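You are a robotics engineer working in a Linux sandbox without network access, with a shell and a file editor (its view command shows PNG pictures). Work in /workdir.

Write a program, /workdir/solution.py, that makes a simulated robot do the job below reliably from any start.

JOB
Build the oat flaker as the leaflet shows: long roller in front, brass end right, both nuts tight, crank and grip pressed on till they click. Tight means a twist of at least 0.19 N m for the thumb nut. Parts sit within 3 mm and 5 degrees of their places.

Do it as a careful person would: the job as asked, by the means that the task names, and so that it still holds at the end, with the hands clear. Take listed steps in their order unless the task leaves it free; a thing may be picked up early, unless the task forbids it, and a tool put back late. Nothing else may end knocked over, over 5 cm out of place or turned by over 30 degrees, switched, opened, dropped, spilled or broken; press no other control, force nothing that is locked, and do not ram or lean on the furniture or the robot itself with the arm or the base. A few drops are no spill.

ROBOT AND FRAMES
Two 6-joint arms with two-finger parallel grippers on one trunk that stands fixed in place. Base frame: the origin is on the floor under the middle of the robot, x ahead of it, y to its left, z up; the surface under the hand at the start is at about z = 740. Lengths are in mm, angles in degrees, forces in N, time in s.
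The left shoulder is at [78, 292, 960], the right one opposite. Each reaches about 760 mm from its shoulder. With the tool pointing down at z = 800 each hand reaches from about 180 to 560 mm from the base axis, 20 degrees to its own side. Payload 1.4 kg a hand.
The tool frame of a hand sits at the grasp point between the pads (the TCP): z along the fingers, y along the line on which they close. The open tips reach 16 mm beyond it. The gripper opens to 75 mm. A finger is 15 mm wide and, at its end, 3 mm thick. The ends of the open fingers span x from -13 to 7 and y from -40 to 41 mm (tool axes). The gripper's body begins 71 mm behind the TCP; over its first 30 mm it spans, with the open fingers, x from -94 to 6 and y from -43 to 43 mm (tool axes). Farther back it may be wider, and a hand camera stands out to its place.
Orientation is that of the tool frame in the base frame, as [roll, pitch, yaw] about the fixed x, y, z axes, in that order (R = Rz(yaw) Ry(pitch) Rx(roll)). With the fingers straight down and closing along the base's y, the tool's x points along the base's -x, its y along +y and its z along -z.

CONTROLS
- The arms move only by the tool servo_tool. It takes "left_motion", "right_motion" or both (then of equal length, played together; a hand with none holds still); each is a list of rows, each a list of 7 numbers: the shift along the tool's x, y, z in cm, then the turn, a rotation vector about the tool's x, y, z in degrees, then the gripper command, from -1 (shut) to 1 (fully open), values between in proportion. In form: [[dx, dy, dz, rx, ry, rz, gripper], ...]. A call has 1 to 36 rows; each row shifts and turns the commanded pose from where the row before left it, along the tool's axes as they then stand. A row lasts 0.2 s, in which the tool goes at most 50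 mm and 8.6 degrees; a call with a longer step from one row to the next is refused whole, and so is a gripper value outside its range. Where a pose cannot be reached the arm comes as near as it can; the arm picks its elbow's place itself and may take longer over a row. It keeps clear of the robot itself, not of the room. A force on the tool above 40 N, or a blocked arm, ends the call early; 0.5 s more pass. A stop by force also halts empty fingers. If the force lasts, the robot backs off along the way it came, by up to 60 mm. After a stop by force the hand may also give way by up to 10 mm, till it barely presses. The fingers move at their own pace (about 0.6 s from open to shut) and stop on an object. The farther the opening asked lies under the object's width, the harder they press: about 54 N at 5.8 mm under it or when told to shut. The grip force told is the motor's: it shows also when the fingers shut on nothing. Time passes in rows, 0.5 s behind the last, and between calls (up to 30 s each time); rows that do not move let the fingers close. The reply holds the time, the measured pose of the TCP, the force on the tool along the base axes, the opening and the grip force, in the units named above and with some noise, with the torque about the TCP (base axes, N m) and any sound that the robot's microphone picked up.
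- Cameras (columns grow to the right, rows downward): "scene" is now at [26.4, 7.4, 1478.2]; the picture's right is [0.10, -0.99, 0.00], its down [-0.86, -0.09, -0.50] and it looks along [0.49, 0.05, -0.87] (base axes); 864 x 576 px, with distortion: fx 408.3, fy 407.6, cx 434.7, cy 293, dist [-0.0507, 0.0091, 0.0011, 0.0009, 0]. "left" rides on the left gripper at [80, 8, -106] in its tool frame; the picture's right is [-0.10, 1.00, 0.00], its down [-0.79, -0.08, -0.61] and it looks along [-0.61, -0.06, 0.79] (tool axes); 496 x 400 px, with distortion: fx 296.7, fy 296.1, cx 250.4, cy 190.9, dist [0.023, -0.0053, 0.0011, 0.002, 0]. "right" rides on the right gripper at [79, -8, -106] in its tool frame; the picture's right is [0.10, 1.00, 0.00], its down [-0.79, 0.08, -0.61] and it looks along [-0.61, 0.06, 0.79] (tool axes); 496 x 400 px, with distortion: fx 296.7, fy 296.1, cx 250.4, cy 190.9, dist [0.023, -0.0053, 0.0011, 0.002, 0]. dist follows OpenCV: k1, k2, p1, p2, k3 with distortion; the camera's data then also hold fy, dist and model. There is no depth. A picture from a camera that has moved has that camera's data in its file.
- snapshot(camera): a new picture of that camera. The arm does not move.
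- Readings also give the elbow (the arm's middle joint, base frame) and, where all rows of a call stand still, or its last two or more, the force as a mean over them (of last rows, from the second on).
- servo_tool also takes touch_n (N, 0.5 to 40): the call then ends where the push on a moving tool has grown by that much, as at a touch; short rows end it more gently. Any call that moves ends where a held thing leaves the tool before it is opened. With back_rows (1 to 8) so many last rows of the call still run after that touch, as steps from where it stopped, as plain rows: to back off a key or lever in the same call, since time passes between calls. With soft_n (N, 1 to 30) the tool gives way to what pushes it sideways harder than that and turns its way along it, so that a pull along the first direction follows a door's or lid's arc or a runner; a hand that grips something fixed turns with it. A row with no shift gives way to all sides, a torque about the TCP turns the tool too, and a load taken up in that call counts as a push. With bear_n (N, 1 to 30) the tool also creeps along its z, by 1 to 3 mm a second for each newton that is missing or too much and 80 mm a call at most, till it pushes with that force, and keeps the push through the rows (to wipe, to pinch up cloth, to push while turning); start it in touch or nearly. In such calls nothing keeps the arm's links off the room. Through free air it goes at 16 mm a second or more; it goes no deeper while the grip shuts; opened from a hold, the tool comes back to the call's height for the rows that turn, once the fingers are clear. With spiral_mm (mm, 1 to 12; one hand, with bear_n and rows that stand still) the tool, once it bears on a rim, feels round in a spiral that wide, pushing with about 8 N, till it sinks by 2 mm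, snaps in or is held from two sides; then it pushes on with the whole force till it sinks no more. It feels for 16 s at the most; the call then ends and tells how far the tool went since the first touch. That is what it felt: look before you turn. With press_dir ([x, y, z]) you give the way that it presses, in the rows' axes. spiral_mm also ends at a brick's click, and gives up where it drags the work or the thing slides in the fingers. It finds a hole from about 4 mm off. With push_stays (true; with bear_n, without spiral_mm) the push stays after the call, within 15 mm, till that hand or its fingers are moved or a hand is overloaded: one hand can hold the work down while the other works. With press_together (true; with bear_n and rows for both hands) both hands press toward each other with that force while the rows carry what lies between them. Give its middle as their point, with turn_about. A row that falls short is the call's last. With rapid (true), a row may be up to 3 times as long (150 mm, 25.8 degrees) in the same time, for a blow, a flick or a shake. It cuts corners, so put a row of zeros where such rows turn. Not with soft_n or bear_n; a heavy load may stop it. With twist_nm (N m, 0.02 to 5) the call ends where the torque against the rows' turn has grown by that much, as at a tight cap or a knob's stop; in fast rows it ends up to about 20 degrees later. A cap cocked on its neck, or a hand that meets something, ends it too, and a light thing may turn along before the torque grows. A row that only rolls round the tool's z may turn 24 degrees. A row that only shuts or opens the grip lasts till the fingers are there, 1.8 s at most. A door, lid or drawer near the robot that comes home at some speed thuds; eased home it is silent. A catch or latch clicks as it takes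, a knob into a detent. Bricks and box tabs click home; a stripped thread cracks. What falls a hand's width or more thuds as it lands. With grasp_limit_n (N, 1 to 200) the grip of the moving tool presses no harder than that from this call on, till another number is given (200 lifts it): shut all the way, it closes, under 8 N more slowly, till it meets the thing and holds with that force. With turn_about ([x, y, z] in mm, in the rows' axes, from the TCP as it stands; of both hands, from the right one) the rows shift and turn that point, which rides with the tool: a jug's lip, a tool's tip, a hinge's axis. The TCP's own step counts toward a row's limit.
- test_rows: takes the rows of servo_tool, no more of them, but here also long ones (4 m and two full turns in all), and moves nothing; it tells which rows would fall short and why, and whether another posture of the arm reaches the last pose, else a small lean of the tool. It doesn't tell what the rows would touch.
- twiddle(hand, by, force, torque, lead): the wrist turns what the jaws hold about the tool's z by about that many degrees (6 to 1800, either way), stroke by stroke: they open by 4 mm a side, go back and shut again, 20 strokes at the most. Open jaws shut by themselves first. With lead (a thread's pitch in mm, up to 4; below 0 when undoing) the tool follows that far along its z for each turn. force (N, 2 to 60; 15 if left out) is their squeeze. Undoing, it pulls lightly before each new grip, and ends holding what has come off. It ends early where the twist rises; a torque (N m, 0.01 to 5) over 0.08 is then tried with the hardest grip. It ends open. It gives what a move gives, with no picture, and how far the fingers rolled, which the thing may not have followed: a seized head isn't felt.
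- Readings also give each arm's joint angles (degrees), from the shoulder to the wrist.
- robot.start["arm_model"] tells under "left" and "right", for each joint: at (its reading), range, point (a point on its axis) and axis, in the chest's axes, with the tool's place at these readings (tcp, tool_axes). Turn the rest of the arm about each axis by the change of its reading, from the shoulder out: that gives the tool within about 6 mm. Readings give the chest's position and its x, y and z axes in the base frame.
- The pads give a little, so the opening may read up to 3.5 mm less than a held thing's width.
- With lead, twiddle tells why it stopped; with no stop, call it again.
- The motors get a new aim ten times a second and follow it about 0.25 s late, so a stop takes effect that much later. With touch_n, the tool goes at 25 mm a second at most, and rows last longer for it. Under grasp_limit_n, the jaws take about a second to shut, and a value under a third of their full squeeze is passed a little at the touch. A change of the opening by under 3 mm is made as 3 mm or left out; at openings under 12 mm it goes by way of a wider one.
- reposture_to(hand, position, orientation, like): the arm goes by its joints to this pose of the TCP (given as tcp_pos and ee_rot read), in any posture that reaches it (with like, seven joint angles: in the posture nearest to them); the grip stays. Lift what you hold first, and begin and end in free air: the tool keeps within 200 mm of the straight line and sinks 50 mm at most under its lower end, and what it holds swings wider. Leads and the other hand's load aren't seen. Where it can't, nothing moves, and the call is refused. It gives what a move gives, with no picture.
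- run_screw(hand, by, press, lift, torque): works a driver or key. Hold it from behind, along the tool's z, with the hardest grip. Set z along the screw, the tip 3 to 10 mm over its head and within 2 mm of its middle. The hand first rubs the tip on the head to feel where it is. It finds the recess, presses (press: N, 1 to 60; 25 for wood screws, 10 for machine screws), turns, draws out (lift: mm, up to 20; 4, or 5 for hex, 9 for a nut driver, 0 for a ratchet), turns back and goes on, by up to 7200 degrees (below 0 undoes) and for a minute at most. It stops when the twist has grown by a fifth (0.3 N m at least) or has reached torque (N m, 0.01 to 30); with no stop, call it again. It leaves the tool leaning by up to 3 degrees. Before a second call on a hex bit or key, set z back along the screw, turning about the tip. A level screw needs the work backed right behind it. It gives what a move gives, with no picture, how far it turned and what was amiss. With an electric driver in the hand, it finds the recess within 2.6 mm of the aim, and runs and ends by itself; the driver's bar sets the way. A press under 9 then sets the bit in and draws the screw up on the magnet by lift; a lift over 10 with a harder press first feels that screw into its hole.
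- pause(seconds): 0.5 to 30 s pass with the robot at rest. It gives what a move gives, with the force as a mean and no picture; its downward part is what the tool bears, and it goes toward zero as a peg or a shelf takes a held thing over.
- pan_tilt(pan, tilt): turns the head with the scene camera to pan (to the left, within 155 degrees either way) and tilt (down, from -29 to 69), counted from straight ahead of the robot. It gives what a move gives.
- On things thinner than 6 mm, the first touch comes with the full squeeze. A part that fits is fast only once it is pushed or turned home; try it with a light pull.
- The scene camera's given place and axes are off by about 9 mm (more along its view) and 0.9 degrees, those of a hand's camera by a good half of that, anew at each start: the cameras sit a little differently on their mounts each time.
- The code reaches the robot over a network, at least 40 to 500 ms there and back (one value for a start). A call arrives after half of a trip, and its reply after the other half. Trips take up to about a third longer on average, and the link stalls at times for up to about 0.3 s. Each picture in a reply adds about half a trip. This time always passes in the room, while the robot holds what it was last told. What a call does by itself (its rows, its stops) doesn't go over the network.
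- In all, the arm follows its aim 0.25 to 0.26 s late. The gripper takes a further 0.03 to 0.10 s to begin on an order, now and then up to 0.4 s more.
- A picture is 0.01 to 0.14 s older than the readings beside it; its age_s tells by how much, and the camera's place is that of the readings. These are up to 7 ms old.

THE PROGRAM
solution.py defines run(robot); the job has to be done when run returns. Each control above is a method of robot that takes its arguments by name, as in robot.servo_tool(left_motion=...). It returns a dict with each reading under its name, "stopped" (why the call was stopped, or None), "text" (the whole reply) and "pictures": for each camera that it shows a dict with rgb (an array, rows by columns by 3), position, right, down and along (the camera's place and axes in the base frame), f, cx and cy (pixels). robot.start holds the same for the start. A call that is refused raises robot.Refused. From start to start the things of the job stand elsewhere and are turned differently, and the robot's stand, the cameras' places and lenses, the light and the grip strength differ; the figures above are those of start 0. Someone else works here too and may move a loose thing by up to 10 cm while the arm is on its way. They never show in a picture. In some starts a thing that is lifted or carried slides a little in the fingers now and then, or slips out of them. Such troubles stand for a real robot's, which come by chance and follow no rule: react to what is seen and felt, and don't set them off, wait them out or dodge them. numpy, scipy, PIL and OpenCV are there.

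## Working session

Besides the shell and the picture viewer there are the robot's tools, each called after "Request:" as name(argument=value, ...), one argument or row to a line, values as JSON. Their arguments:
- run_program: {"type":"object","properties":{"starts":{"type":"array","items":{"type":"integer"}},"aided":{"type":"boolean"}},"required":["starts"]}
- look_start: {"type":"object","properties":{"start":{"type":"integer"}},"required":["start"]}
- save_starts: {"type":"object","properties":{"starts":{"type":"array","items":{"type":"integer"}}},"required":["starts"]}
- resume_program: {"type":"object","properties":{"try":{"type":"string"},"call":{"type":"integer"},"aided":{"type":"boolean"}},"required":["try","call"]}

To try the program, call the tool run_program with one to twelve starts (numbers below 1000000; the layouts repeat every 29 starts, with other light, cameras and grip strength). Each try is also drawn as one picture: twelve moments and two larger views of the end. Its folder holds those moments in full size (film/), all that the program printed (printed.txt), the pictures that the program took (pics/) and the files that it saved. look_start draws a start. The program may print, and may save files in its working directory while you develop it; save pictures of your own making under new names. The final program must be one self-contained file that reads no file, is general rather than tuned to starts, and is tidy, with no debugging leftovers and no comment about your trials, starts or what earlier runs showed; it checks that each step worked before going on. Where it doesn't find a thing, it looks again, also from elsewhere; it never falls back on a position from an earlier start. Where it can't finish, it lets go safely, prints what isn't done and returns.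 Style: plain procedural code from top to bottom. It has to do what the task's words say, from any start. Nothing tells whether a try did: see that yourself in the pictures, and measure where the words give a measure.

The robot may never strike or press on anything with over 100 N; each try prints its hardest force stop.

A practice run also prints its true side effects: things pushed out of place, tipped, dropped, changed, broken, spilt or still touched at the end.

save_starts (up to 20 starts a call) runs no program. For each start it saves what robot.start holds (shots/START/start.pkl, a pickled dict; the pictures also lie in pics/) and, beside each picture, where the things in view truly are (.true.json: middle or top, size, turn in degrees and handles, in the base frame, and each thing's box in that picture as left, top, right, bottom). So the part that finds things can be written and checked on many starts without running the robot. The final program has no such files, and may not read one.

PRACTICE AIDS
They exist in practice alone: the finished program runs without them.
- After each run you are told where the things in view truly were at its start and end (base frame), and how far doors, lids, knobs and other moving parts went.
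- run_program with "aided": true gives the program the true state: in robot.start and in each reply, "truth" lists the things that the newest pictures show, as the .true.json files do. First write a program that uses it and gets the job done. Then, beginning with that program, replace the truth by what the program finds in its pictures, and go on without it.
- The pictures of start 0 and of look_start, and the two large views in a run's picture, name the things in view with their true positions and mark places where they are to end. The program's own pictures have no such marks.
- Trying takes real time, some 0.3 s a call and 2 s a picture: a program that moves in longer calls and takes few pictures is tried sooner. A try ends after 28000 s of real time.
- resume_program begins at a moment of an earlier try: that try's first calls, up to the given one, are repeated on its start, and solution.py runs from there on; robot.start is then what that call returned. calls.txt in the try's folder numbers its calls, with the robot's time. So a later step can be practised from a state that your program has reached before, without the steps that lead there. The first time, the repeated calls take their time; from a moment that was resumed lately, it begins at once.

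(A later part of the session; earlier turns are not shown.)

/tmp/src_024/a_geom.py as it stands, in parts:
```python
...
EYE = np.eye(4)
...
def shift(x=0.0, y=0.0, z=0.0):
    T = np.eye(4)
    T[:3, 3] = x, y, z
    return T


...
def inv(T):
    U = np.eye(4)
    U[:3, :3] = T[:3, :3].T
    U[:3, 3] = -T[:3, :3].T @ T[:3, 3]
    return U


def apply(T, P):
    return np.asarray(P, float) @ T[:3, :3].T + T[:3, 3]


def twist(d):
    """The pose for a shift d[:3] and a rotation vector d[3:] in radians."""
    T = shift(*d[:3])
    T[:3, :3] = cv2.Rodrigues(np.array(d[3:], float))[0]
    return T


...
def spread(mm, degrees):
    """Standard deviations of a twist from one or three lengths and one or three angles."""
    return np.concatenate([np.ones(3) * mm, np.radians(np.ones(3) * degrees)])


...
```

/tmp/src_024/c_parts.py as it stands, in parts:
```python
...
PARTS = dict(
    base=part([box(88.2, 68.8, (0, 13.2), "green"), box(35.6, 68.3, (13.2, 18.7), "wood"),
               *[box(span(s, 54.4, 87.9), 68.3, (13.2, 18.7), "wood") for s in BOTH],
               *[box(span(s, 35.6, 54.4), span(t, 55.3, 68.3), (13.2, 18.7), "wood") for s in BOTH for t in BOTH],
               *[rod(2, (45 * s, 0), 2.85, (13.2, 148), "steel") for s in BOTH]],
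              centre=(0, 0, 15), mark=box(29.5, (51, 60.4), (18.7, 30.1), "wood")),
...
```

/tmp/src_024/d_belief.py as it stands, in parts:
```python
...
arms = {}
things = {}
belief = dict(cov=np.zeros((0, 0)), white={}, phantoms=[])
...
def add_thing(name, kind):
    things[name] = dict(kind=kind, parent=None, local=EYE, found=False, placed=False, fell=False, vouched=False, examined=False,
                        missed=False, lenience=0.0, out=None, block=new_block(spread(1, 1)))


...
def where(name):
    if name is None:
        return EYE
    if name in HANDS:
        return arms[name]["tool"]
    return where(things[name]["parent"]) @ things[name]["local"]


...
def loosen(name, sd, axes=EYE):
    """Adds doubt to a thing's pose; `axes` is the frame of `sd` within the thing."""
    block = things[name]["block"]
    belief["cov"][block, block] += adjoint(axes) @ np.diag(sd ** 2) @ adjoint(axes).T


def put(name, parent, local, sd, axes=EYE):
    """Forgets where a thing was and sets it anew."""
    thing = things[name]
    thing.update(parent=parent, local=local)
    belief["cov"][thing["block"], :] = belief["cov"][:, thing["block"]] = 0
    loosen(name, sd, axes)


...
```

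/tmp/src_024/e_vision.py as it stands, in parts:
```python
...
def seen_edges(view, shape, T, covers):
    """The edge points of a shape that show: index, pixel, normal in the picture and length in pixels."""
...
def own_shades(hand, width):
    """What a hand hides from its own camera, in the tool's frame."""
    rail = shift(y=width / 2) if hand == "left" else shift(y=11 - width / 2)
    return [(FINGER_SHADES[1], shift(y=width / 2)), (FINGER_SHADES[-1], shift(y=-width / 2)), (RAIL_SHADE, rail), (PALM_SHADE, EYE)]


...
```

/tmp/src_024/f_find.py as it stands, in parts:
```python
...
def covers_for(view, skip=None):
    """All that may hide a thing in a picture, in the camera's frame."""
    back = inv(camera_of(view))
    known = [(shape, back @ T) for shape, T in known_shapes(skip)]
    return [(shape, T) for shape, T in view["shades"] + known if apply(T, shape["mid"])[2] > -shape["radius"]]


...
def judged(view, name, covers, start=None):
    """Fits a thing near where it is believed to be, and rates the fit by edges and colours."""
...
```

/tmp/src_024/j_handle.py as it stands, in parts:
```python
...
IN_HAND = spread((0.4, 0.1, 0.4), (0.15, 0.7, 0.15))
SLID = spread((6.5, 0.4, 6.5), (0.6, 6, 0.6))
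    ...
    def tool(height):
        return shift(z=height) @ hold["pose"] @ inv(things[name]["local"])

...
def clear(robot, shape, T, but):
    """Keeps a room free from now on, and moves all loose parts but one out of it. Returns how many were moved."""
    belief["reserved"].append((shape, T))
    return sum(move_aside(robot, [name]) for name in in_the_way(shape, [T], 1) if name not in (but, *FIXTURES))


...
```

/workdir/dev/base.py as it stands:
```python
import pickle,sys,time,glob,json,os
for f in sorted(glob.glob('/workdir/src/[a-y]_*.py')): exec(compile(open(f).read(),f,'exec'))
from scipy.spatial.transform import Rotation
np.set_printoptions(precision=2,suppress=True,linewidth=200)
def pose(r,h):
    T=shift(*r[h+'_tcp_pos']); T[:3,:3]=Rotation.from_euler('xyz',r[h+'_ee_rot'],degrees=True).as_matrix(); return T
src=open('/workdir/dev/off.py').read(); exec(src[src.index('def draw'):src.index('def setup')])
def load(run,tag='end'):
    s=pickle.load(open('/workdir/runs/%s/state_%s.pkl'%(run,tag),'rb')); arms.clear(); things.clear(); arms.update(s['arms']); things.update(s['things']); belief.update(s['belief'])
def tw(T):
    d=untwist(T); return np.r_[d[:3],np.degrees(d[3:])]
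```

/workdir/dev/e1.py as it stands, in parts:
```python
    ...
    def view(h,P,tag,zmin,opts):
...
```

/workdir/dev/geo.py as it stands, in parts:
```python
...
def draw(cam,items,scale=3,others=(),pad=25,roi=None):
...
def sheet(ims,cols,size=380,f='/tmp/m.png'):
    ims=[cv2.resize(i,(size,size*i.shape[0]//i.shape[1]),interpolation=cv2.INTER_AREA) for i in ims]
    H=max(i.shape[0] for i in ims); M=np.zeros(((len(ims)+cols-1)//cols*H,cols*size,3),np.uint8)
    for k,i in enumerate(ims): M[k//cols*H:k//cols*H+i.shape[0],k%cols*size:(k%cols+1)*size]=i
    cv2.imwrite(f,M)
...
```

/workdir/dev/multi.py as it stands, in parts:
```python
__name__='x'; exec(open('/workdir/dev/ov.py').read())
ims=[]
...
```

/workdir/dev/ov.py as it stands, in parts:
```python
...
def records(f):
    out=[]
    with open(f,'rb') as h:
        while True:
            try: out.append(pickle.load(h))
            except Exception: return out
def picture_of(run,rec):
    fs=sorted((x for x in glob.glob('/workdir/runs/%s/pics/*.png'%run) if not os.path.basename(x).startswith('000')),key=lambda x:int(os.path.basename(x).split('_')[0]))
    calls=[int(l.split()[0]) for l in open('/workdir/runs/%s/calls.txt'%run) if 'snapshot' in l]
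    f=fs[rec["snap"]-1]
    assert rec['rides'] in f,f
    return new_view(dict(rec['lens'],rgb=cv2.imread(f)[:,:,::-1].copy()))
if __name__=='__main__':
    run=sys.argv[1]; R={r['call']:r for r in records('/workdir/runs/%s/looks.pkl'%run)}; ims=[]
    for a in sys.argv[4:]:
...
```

```bash
cd /workdir && cat dev/mc.py; cat dev/fake.py; cat dev/fake2.py; cat dev/all.sh; cat dev/ed.py
```

```text
# mc.py seed n step:kind ... : dry run of a step after its part was dropped in some way
__name__='x'; exec(open('/workdir/dev/fake.py').read())
rng=np.random.default_rng(int(sys.argv[1]))
for a in sys.argv[3:]:
    k,kind=a.split(':')[:2]; k=int(k); sh=PARTS[kind]; rests=list(sh['rests'])
    if kind in('nut','grip'): rests.append(resting(sh,Z if kind=='nut' else X))
    if kind in('long','short'): rests=rests[1:]
    for r,rest in enumerate(rests):
        if len(a.split(':'))>2 and str(r) not in a.split(':')[2]: continue
        res=[]
        for i in range(int(sys.argv[2])):
            s=int(rng.integers(29))
            if not os.path.exists('/tmp/fk/%d_%d.pkl'%(s,k)): continue
            back(s,k)
            for t in things.values(): t.setdefault('examined',False)
            name=spare(kind)[0]
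            for n in spare(kind)[1:]: things[n]['found']=False
            mode='obh'[i%3] if sh['radius']<40 else 'oh'[i%2]
            p0=middle_of(name); b=where('base')[:3,3]
            for j in range(3000):
                c=dict(o=p0+rng.normal(size=3)*40,b=b+rng.uniform(-80,80,3),h=b+rng.uniform(-190,190,3))[mode]
                T=shift(c[0],c[1],TABLE+18.8*(mode=='b'))@turn(2,rng.uniform(0,360))@rest
                if mode=='b' and (np.abs(apply(inv(where('base')),[*c[:2],0])[:2])>(84,64)).any(): continue
                if c[0]>290 and all(clearance(sh,T,o,U,3)>=(0 if o is PARTS['base'] and mode=='b' else 2) for o,U in known_shapes(name)): break
            else: continue
            lay(name,T,.5,.5); things[name].update(fell=True,examined=False); OUT.clear(); t0=time.time(); keep('/tmp/fk/mc.pkl'); st=open('/tmp/fk/mc.pkl','rb').read()
            try: refresh(None); STEPS[k][1](None,*STEPS[k][2:]); res.append('%s%s/%.0f'%(mode,''.join(o[0] for o in OUT if o[0] in '~H'),time.time()-t0))
            except Mishap as e:
                idn=100+len(glob.glob('/tmp/fk/1??_*.pkl')); open('/tmp/fk/%d_%d.pkl'%(idn,k),'wb').write(st); res.append('%sFAIL[%d:%d %s]'%(mode,idn,k,str(e)[:9]))
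        print(a,'rest',r,' '.join(res),flush=True)
# offline dry run of the planning: kinematic robot, no pictures.  fake.py layouts...
exec(open('/workdir/dev/base.py').read())
import traceback
sys.path.insert(0,'/workdir/dev'); from lay import layout
KIND={'flaker base':'base','flaker cheek':'cheek','bearing keeper':'keeper','bronze bearing':'bearing','short roller':'short','long roller':'long','flaker deck':'deck','flaker hopper':'hopper','flaker hopper lid':'lid','flake box':'box','thumb nut':'nut'}
OUT=[]
def setup(s):
    arms.clear(); things.clear(); belief.update(cov=np.zeros((0,0)),white={},phantoms=[],reserved=[],clicked=False)
    f='/workdir/dev/states/%d.pkl'%s
    for h in HANDS:
        arms[h]=dict(error=ARM_USUAL.copy(),block=new_block(ARM_SPREAD),reading=PARKED[h],aim=PARKED[h],opening=75.,width=75.,holds=None,span=0.,exit=None,trail=np.zeros(6),free=np.zeros(6),force=np.zeros(3),torque=np.zeros(3)); note_reading(h,PARKED[h])
    add_thing('scene',None)
    for kind,count in STOCK.items():
        for k in range(count): add_thing(kind if count==1 else '%s %d'%(kind,k+1),kind)
    def place(kind,T):
        n=[n for n in missing() if things[n]['kind']==kind]
        if n: lay(n[0],T,.5,.5); things[n[0]]['found']=True
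    if os.path.exists(f):
        for n,t in pickle.load(open(f,'rb'))['things'].items():
            if t['found']: place(t['kind'],t['local'])
    else:
        for x in layout(s):
            k=KIND.get(x['name'])
            if k:
                T=turn(2,x['yaw']+(90 if k in('long','short') else 0))@PARTS[k]['rests'][0]; c=apply(T,PARTS[k]['mid']); place(k,shift(x['centre'][0]-c[0],x['centre'][1]-c[1],TABLE)@T)
        m=(middle_of('short')+apply(where('long'),(0,0,0)))/2; place('rack',shift(m[0],m[1],TABLE)@turn(2,heading(where('short')[:3,0])))
        b=where('base')[:3,3]; place('leaflet',shift(b[0]+180,b[1],TABLE)@turn(2,-90))
        rng=np.random.default_rng(s)
        for n in missing():
            k=things[n]['kind']
            if k:
                for _ in range(999):
                    T=shift(rng.uniform(320,480),rng.uniform(-350,100),TABLE)@turn(2,rng.uniform(0,360))@PARTS[k]['rests'][rng.integers(PARTS[k]['usual']) if k=='grip' else 0]
                    if all(clearance(PARTS[k],T,o,U,30)>=30 for o,U in known_shapes(n)): place(k,T); break
    note_bench()
def play(robot,paths,**kw):
    for h,p in paths.items():
        T=p[-1].copy(); u,_,v=np.linalg.svd(T[:3,:3]); T[:3,:3]=u@v; arms[h]['aim']=T; note_reading(h,T); arms[h]['width']=max(arms[h]['opening'],arms[h]['span'],5.7)
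    return dict(text='',stopped=None)
look=lambda *a:None
track_loose=track_held=inspect=is_in_place=lambda *a,**k:True
confirm=lambda *a:None
def refresh(robot):
    for h in HANDS: park(robot,h)
def find_among(view,name,host,poses,sd,least=0):
    put(name,host,poses[0]@turn(0,4.5 if name=='crank' and 'HS' not in OUT else 0),spread(.3,.3)); return True
_rf=reach_for
def reach_for(robot,name,hold,grasp):
    if name=='base' and things['grip']['parent']: OUT.append('HS'); OUT.append(hold['hand'][0]+str(int(hold['opening'])))
    _rf(robot,name,hold,grasp)
settle=lambda robot,hand,goal,*a,**k: glide(robot,hand,goal)
def insert(robot,fit):
    travel(robot,fit['hand'],tool_over(fit,fit['gates'][0]+22)); glide(robot,fit['hand'],tool_over(fit,5 if things[fit['name']]['kind']=='nut' else 0)); T=where(fit['hand'])
    OUT.append('%s%d'%(fit['hand'][0],np.degrees(np.arccos(min(1,-T[2,2]))))); belief['clicked']=False
_take,_aside,_slide,_so=take,move_aside,plan_slide,set_opening
W={}
def take(robot,name,hold,out,*a):
    if a: OUT.append('H')
    W[hold['hand']]=grasps_of(PARTS[things[name]['kind']])['width'][hold['g']]; _take(robot,name,hold,out,*a); W.clear()
def set_opening(robot,hand,o,*a):
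    _so(robot,hand,o,*a)
    if o==0 and hand in W: arms[hand]['width']=W[hand]
_sd=set_down
def set_down(robot,name,hold): OUT.append('~'+name[:4]+'%d'%grasps_of(PARTS[things[name]['kind']])['fault'][hold['g']]); _sd(robot,name,hold)
def plan_slide(path,*a):
    g,c=_slide(path,*a); OUT.append('S%d/%d(%s)'%(c,len(path),','.join("%d@%d"%(x["height"],np.degrees(np.arccos(-x["axes"][2,2]))) for x in g))); return g,c
if os.path.exists('/workdir/dev/fake2.py'): exec(open('/workdir/dev/fake2.py').read())
def keep(f): pickle.dump(dict(arms=arms,things=things,belief=belief),open(f,'wb'))
def back(s,k):
    S=pickle.load(open('/tmp/fk/%d_%d.pkl'%(s,k),'rb')); arms.clear(); things.clear(); arms.update(S['arms']); things.update(S['things']); belief.update(S['belief'])
os.makedirs('/tmp/fk',exist_ok=True)
if __name__=='__main__':
  for s in map(int,sys.argv[1:]):
    setup(s); OUT.clear(); t0=time.time(); worst=0; first=int(os.environ.get('F',0))
    if first:
        if not os.path.exists('/tmp/fk/%d_%d.pkl'%(s,first)): continue
        back(s,first)
    for k,(label,step,*d) in list(enumerate(STEPS))[first:int(os.environ.get('N',99))]:
        t1=time.time(); keep('/tmp/fk/%d_%d.pkl'%(s,k))
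        try: refresh(None); step(None,*d); worst=max(worst,time.time()-t1)
        except Mishap as e: OUT.append('\n   FAIL %d %s: %s'%(k,label,e)); keep('/tmp/fk/%d_99.pkl'%s); break
    print(s,'%.0fs/%.0f'%(time.time()-t0,worst),' '.join(OUT),flush=True)
log=lambda *a:None
bearing_on=lambda hand,T,*a:joint_aim(hand,T)
track=lambda *a:True
def examine(robot,name):
    p=middle_of(name); h=nearest_hand(p); park(robot,OTHER[h]); look_at(robot,h,p,150+1.5*PARTS[things[name]['kind']]['radius'],0); things[name]['examined']=True; OUT.append('E')
after_tight=lambda *a:None
def find_swing(robot):
    look_at(robot, "right", apply(where("base"), (105, -5, 75)), 240, 35); put('crank','long',shift(86)@turn(0,0 if 'HS' in OUT else SW[0]),spread(.3,.3))
_rd,_ns,_pc,_pp=run_down,nut_stroke,press_home,press_pose
TW=[0]
def twist_felt(hand): TW[0]+=.2; return TW[0]
def run_down(robot,name,seat):
    W.update(left=24,right=24); TW[0]=0; h=_rd(robot,name,seat); W.clear(); return h
def nut_stroke(name,seat):
    h,g=_ns(name,seat); OUT.append('N%s%d'%(h[0],len(g)*6)); return h,g
def press_pose(hand,name,point,way):
    T=_pp(hand,name,point,way); OUT.append('P%s%d/%.2f'%(hand[0],np.degrees(np.arccos(min(1,T[:3,2]@way))),np.linalg.norm(lead_for(hand,T,point,way)[3:]))); return T
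def press_home(robot,*a): _pc(robot,*a); belief['clicked']=True
def note_bench(view=None):
    feet = [P[:2] for shape, T in known_shapes(None) for P in apply(T, shape["points"]) if P[2] < TABLE + 15]
    for side in BOTH: feet.append((480, side * (max(side * y for _, y in feet) + 40)))
    normals = np.array([turn(2, side + slant)[:2, 0] for side in range(0, 360, 90) for slant in (-6, 0, 6)])
    belief["bench"] = np.c_[normals, -(np.array(feet) @ normals.T).max(0)]
SW=[float(os.environ.get('SW',4.5))]
_so2=slip_on
def slip_on(robot,name,*a,**k):
    _so2(robot,name,*a,**k)
    if name=='crank':
        h=[x for x in HANDS if arms[x].get('hold') and arms[x]['exit'] is not None and np.linalg.norm(where(x)[:3,3]-middle_of('crank'))<150][0]; g=arms[h]['hold']['g']; G=grasps_of(PARTS['crank'])
        OUT.append('C(a%d w%.0f at%s)'%(np.degrees(untwist(things['crank']['local'])[3]),G['width'][g],G['pose'][g][:3,3].round()))
cd /workdir; export OMP_NUM_THREADS=1 OPENBLAS_NUM_THREADS=1
python3 dev/fake.py $(seq 0 2 28) > /tmp/a.txt 2>&1 & python3 dev/fake.py $(seq 1 2 28) > /tmp/b.txt 2>&1; wait; cat /tmp/a.txt /tmp/b.txt
def sub(f,a,b,n=1):
    f='/workdir/'+f; s=open(f).read(); assert a in s,(f,a); open(f,'w').write(s.replace(a,b,n))
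def between(f,a,b,new):
    f='/workdir/'+f; s=open(f).read(); i=s.index(a); j=s.index(b,i) if b else len(s); open(f,'w').write(s[:i]+new+s[j:])
```

```bash
cd /workdir && export OMP_NUM_THREADS=1 OPENBLAS_NUM_THREADS=1; cat dev/base.py | head -40; cat > dev/off.py <<'E'
# offline harness: stage(run, call) -> view, record ; all things get fixed poses in the room
__name__='x'; exec(open('/workdir/dev/ov.py').read())
log=lambda *a:None
_R={}
def recs(run):
    if run not in _R: _R[run]={r['call']:r for r in records('/workdir/runs/%s/looks.pkl'%run)}
    return _R[run]
def stage(run,call,poses_from=None):
    R=recs(run); r=R[min(R,key=lambda c:abs(c-call))]; v=picture_of(run,r); h=r['rides']
    arms.clear(); things.clear(); white=belief.get('white',{}); belief.update(cov=np.zeros((0,0)),white=white,phantoms=[],reserved=[])
    add_thing('scene',None); put('scene',None,r['cam'],spread(.01,.01))
    for n,(k,T,p) in r['things'].items():
        if k: add_thing(n,k); put(n,None,r['cam']@T,spread(.3,.2)); things[n]['found']=True
    v.update(rides='scene',mount=EYE,shades=[(s,inv(r['mount'])@U) for s,U in own_shades(h,r['width'][h])] if h!='scene' else [])
    return v,r
E
cat > /tmp/t1.py <<'E'
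exec(open('/workdir/dev/off.py').read())
ims=[]
run='024_start110'
for call in (914,916,919,922):
    v,r=stage(run,call); seat=shift(z=1.2); cov=belief['cov'].copy(); best=[]
    for label,poses,sd in (('now',[shift(z=h)@seat for h in range(4,40,5)],spread(5,4)),('w10',[shift(z=h)@seat for h in range(4,40,8)],spread(10,6)),
                       ('grid',[shift(x,y,h)@seat for h in (6,18,30) for x in (-14,0,14) for y in (-14,0,14)],spread(5,5))):
        t0=time.time(); fits=[]; covers=covers_for(v,'hopper')
        for L in poses:
            belief['cov']=cov.copy(); put('hopper','deck',L,sd); f=judged(v,'hopper',covers); fits.append(f)
        f=max(fits,key=lambda f:f['trust']); print(call,label,'t%.2f q%.2f c%.2f s%.0f L%d'%(f['trust'],f['quality'],f['colour'],f['strain'],f['length']),tw(inv(where('deck'))@r['cam']@f['pose']),'%.1fs'%(time.time()-t0))
        best.append(f)
    f=max(best,key=lambda f:f['trust']); ims.append(draw(v,[(PARTS['hopper'],f['pose'])],3,v['shades'],pad=None))
sheet(ims,2,700)
E
python3 /tmp/t1.py
```

```text
import pickle,sys,time,glob,json,os
for f in sorted(glob.glob('/workdir/src/[a-y]_*.py')): exec(compile(open(f).read(),f,'exec'))
from scipy.spatial.transform import Rotation
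np.set_printoptions(precision=2,suppress=True,linewidth=200)
def pose(r,h):
    T=shift(*r[h+'_tcp_pos']); T[:3,:3]=Rotation.from_euler('xyz',r[h+'_ee_rot'],degrees=True).as_matrix(); return T
src=open('/workdir/dev/off.py').read(); exec(src[src.index('def draw'):src.index('def setup')])
def load(run,tag='end'):
    s=pickle.load(open('/workdir/runs/%s/state_%s.pkl'%(run,tag),'rb')); arms.clear(); things.clear(); arms.update(s['arms']); things.update(s['things']); belief.update(s['belief'])
def tw(T):
    d=untwist(T); return np.r_[d[:3],np.degrees(d[3:])]Traceback (most recent call last):
  File "/tmp/t1.py", line 1, in <module>
    exec(open('/workdir/dev/off.py').read())
    ~~~~^^^^^^^^^^^^^^^^^^^^^^^^^^^^^^^^^^^^
  File "<string>", line 2, in <module>
  File "<string>", line 2, in <module>
  File "<string>", line 7, in <module>
ValueError: substring not found
```

View /tmp/m.png

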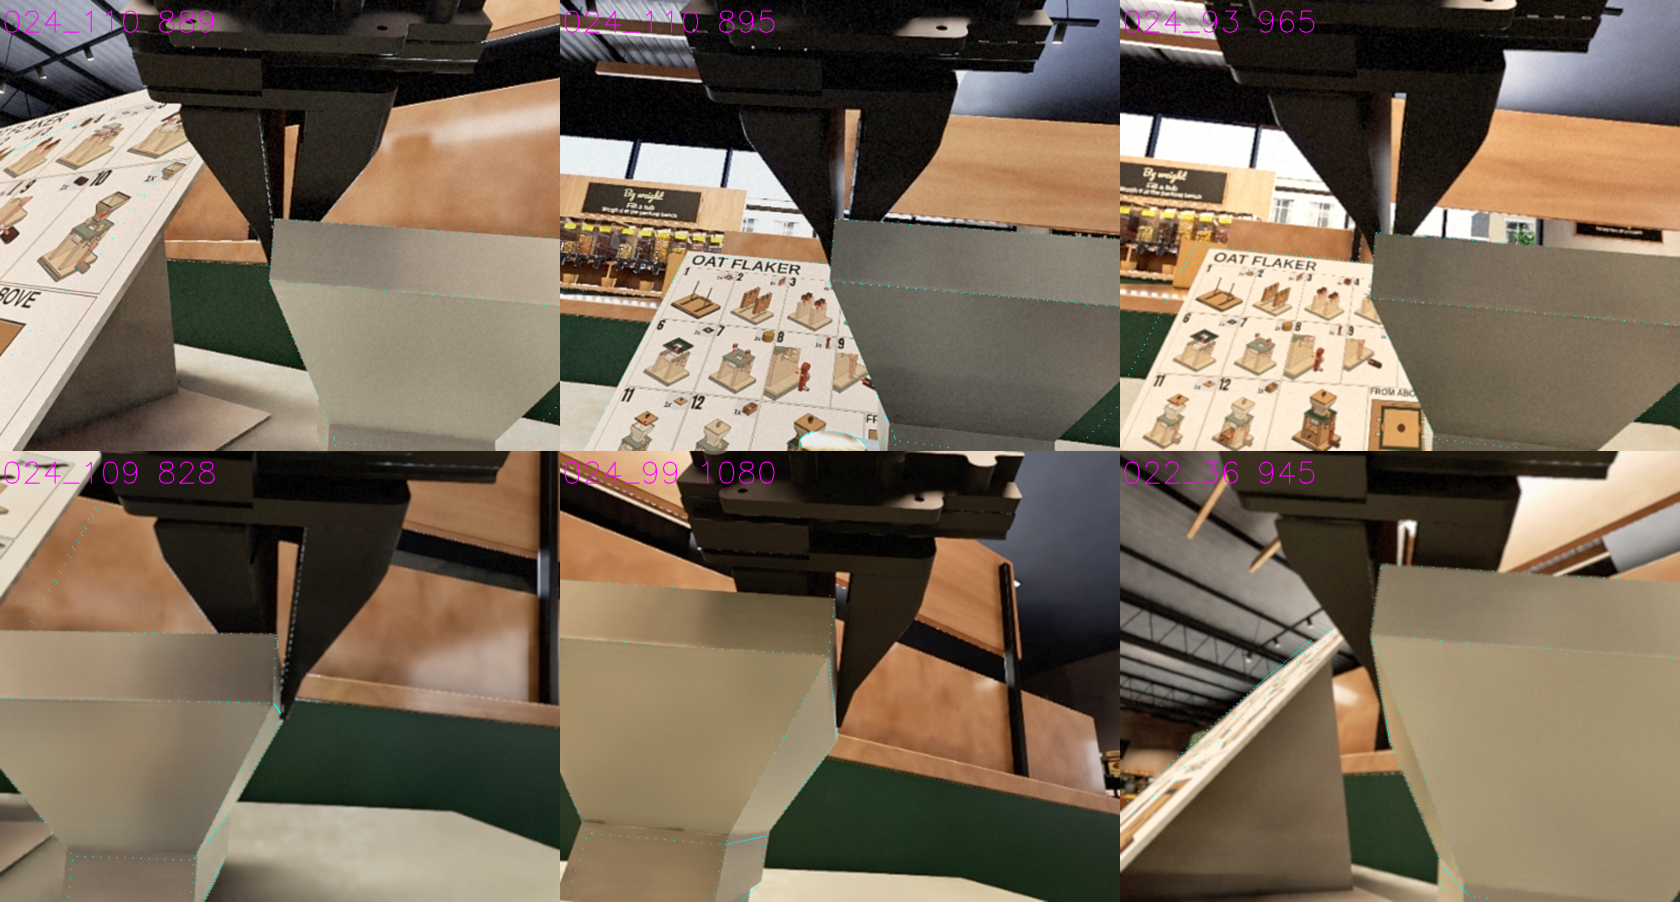

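```bash
cd /workdir && export OMP_NUM_THREADS=1 OPENBLAS_NUM_THREADS=1; mv dev/off.py dev/stage.py; grep -ln "def draw\b\|def draw(" dev/*.py /tmp/*.py 2>/dev/null; grep -l "off.py" dev/*.py; cat > dev/off.py <<'E'
def draw(view,items,scale=3,covers=(),pad=None):
    im=cv2.resize(np.ascontiguousarray(view['rgb'][:,:,::-1]),None,fx=scale,fy=scale,interpolation=cv2.INTER_CUBIC)
    for k,(shape,T) in enumerate(items):
        if apply(T,shape['mid'])[2]<0: continue
        uv=seen_edges(view,shape,T,list(covers)+[x for j,x in enumerate(items) if j!=k and apply(x[1],x[0]['mid'])[2]>0])[1]
        for p in uv: cv2.circle(im,tuple(np.round((p+.5)*scale-.5).astype(int).tolist()),2,(255,255,0),-1)
    return im[::-1,::-1].copy() if view['rgb'].shape[1]<600 else im
def sheet(ims,cols,size):
    ims=[cv2.resize(i,None,fx=size/max(i.shape[:2]),fy=size/max(i.shape[:2]),interpolation=cv2.INTER_AREA) for i in ims]
    h=max(i.shape[0] for i in ims); out=np.zeros((h*-(-len(ims)//cols),size*cols,3),np.uint8)
    for k,i in enumerate(ims): out[k//cols*h:k//cols*h+i.shape[0],k%cols*size:k%cols*size+i.shape[1]]=i
    cv2.imwrite('/tmp/m.png',out)
def setup(): pass
E
sed -i 's#dev/off.py#dev/stage.py#' /tmp/t1.py; python3 /tmp/t1.py
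```

```text
dev/base.py
dev/geo.py
dev/base.py
dev/dims.py
914 now t0.40 q0.61 c0.19 s12 L1217 [ -5.03 -13.35  34.49   7.19   0.52   0.06] 1.7s
914 w10 t0.50 q0.88 c0.00 s9 L1288 [ 10.39  -9.38 -17.2   -7.7    0.68   2.32] 1.0s
914 grid t0.41 q0.62 c0.17 s9 L1148 [-16.06 -13.1   34.44   6.98   0.51  -0.1 ] 4.8s
916 now t0.64 q0.69 c0.66 s15 L1092 [-0.02  6.98  5.37 14.06  0.02 -0.48] 1.3s
916 w10 t0.60 q0.63 c0.64 s8 L1129 [-5.42 14.32  6.92 14.06  0.45 -3.68] 0.8s
916 grid t0.67 q0.72 c0.63 s9 L1101 [ 3.48  4.7   5.94 13.49 -1.25 -0.92] 3.5s
919 now t0.56 q0.69 c0.48 s18 L1439 [ 0.18  7.73  5.46 15.5  -0.21 -0.5 ] 1.4s
919 w10 t0.60 q0.69 c0.49 s7 L1447 [ 0.19  7.9   5.44 15.54 -0.17 -0.48] 0.7s
919 grid t0.59 q0.69 c0.49 s11 L1475 [ 0.5   8.32  5.3  15.54 -0.17 -0.51] 5.2s
922 now t0.69 q0.71 c0.67 s5 L1117 [ 4.51  9.72 40.5   1.05  0.08 -0.46] 1.3s
922 w10 t0.68 q0.72 c0.66 s11 L978 [-8.55 25.94 40.82  1.05  0.08 -1.51] 1.1s
922 grid t0.69 q0.71 c0.68 s5 L1082 [ 0.48 18.75 40.67  1.06  0.08 -0.85] 4.3s
```

View /tmp/m.png

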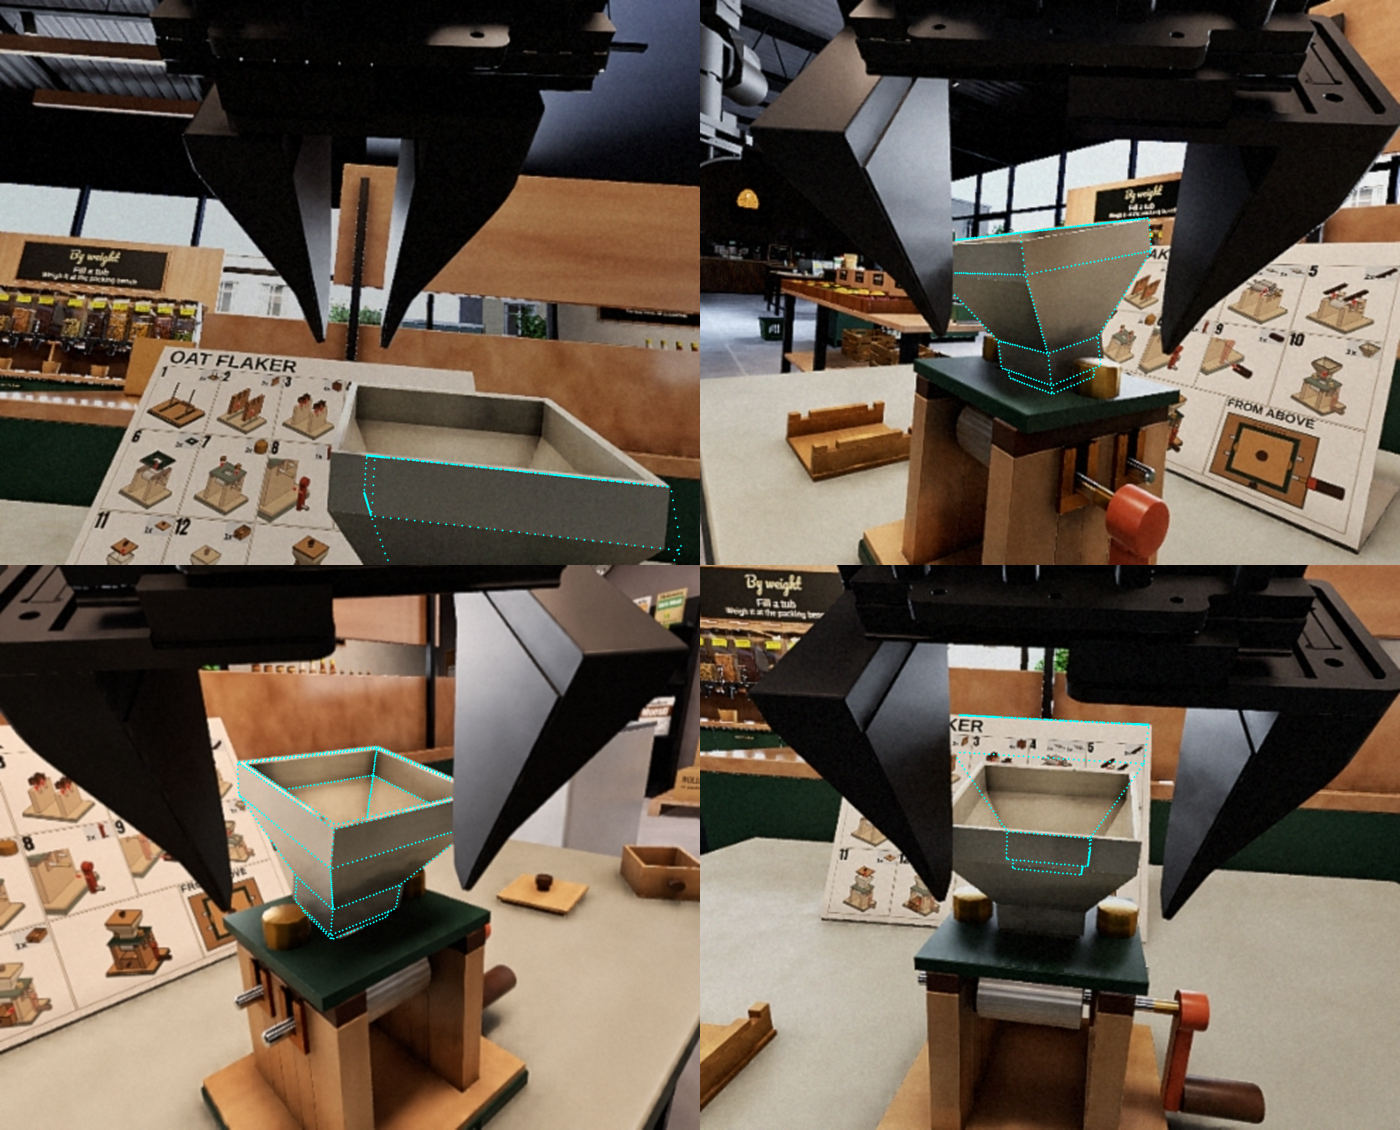

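```bash
cd /workdir && export OMP_NUM_THREADS=1 OPENBLAS_NUM_THREADS=1; cat > /tmp/t2.py <<'E'
exec(open('/workdir/dev/stage.py').read())
H={(r,c):(n,d) for r,c,n,own,ok,d in pickle.load(open('/tmp/held.pkl','rb'))}
ims=[]
for run,call in (('024_start93',152),('023_start72',141),('024_start99',199),('023_start65',4584),('024_start113',243),('022_start42',307)):
    v,r=stage(run,call); name,d=H[run,call]; d=np.r_[d[:3],np.radians(d[3:])]
    T0=where(name)@inv(twist(d)); tool=r['tool'][r['rides']]; axes=inv(T0)@tool; covers=covers_for(v,name)
    down=-Z+tool[2,1]*tool[:3,1]; best=None
    print(run,call,name,'down in plane %.2f'%np.linalg.norm(down))
    for label,drop,sd in (('in',0,IN_HAND),('6in',0,6*IN_HAND),('slid',0,SLID),('d10',10,6*IN_HAND),('d15',15,SLID),('d20',20,6*IN_HAND),('d30',30,SLID)):
        put(name,None,shift(*down*drop)@T0,spread(.5,.4)); loosen(name,sd,axes); f=judged(v,name,covers)
        if f['quality']>0:
            print('  ',label,'t%.2f m%.2f q%.2f c%.2f s%.0f L%d'%(f['trust'],f['merit'],f['quality'],f['colour'],f['strain'],f['length']),tw(inv(T0)@r['cam']@f['pose']))
            if best is None or f['trust']>best['trust']: best=f
    ims.append(draw(v,[(PARTS[things[name]['kind']],best['pose'])],3,v['shades'],pad=None))
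sheet(ims,3,560)
E
python3 /tmp/t2.py
```

```text
024_start93 152 cheek 1 down in plane 1.00
   in t0.44 m0.39 q0.50 c0.52 s5 L1083 [-0.51  1.71  0.06  0.26  0.24  0.27]
   6in t0.49 m0.40 q0.60 c0.46 s9 L862 [ 0.01  6.68  6.17  4.59 -0.34 -0.11]
   slid t0.54 m0.45 q0.62 c0.48 s3 L879 [-0.02  5.04 10.82  2.81 -0.31 -0.1 ]
   d10 t0.58 m0.58 q0.61 c0.68 s8 L1037 [  0.19   4.75 -16.07   1.37  -0.32  -0.03]
   d15 t0.75 m0.75 q0.76 c0.74 s3 L1000 [  0.13   3.04 -25.76  -0.02  -0.18   0.05]
   d20 t0.74 m0.74 q0.76 c0.74 s7 L1000 [  0.13   3.01 -25.77  -0.03  -0.18   0.05]
   d30 t0.76 m0.76 q0.76 c0.74 s1 L1000 [  0.13   3.06 -25.76  -0.02  -0.17   0.05]
023_start72 141 cheek 2 down in plane 1.00
   in t0.71 m0.71 q0.74 c0.71 s13 L986 [-0.05 -1.92  1.06 -2.41  0.14 -0.02]
   6in t0.75 m0.75 q0.75 c0.76 s2 L952 [-0.37 -3.77 -2.64 -4.21  0.41  0.05]
   slid t0.74 m0.69 q0.78 c0.59 s3 L821 [ 0.09 -0.04 11.89 -0.12 -0.1   0.01]
   d10 t0.66 m0.66 q0.69 c0.79 s10 L948 [ 0.08  0.74 -2.18  0.59 -0.11  0.06]
   d15 t0.67 m0.67 q0.68 c0.78 s4 L952 [-0.09 -1.52 -1.59 -1.7   0.13  0.02]
   d20 t0.48 m0.48 q0.48 c0.85 s0 L811 [ -0.32  -1.88 -20.62  -1.75   0.1    0.28]
   d30 t0.54 m0.54 q0.58 c0.82 s14 L923 [ 0.17 -0.46 -6.08 -0.54 -0.03 -0.11]
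024_start99 199 cheek 2 down in plane 1.00
   in t0.61 m0.57 q0.64 c0.60 s3 L1004 [ 0.34  0.4  -0.03  0.42 -0.56 -0.27]
   6in t0.60 m0.57 q0.62 c0.62 s1 L1000 [ 0.3  -2.54 -1.58 -2.84 -0.17 -0.01]
   slid t0.81 m0.81 q0.83 c0.72 s5 L971 [  0.5    0.18 -13.61  -0.1   -0.42  -0.11]
   d10 t0.82 m0.82 q0.83 c0.72 s2 L972 [  0.5    0.18 -13.61  -0.1   -0.42  -0.11]
   d15 t0.83 m0.83 q0.83 c0.72 s0 L972 [  0.5    0.17 -13.61  -0.1   -0.42  -0.11]
   d20 t0.80 m0.80 q0.82 c0.73 s7 L971 [  0.5    0.15 -13.64  -0.09  -0.43  -0.11]
   d30 t0.81 m0.81 q0.83 c0.73 s7 L966 [  0.46  -0.49 -13.79  -0.15  -0.6   -0.27]
023_start65 4584 lid down in plane 1.00
   in t0.18 m0.18 q0.19 c0.69 s2 L1150 [-0.5  -0.08 -0.75 -0.02 -0.08  0.21]
   6in t0.39 m0.39 q0.41 c0.73 s7 L1124 [-5.03 -0.74 -3.03 -0.27  0.06  0.7 ]
   slid t0.73 m0.73 q0.77 c0.91 s16 L988 [  2.84  -0.63 -24.79  -0.4   -0.44   0.6 ]
   d10 t0.49 m0.49 q0.52 c0.85 s9 L1016 [  2.47  -0.7  -14.49  -0.14  -7.59   0.68]
   d15 t0.76 m0.76 q0.78 c0.91 s4 L988 [  2.83  -0.63 -24.79  -0.43  -0.42   0.6 ]
   d20 t0.76 m0.76 q0.78 c0.91 s6 L982 [  2.77  -0.63 -24.79  -0.54  -0.35   0.62]
   d30 t0.78 m0.78 q0.79 c0.91 s2 L982 [  2.78  -0.63 -24.81  -0.53  -0.35   0.63]
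024_start113 243 bearing 4 down in plane 1.00
   in t0.11 m0.06 q0.16 c0.18 s1 L630 [ 0.31 -0.23  0.29 -0.08  0.01 -0.06]
   6in t0.14 m0.08 q0.20 c0.27 s4 L628 [ 0.53 -0.63 -4.16 -1.91  0.5  -0.23]
   slid t0.13 m0.04 q0.23 c0.11 s9 L538 [  0.87 -17.42  -3.46  -3.96   0.36  -0.17]
   d10 t0.14 m0.08 q0.20 c0.27 s5 L610 [ 0.51 -2.83 -5.02 -2.01  0.21 -0.2 ]
   d15 t0.19 m0.18 q0.20 c0.62 s4 L633 [  0.52  -0.06 -25.92   1.05   0.34  -0.05]
   d20 t0.19 m0.18 q0.21 c0.62 s5 L637 [  0.49   1.   -24.78   0.15   0.49  -0.09]
   d30 t0.19 m0.18 q0.23 c0.64 s10 L628 [  0.42   3.83 -30.92  18.53   0.27   0.02]
022_start42 307 bearing 4 down in plane 1.00
   in t0.25 m0.20 q0.29 c0.45 s1 L613 [ 0.09  0.47 -0.59  0.11  0.05  0.05]
   6in t0.44 m0.41 q0.48 c0.62 s11 L625 [ 0.18 -0.27 -8.27 -1.11 -0.14  0.14]
   slid t0.63 m0.63 q0.66 c0.85 s10 L570 [  0.38   2.68 -18.92   2.47  -0.58   0.16]
   d10 t0.65 m0.65 q0.69 c0.85 s13 L577 [  0.39   2.14 -17.53   5.87  -0.91   0.1 ]
   d15 t0.68 m0.68 q0.69 c0.85 s2 L571 [  0.36   2.45 -17.89   5.68  -0.77   0.15]
   d20 t0.68 m0.68 q0.69 c0.85 s3 L570 [  0.4    2.47 -17.97   5.57  -0.89   0.08]
   d30 t0.66 m0.66 q0.67 c0.85 s4 L571 [  0.38   2.78 -19.07   2.31  -0.6    0.1 ]
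```

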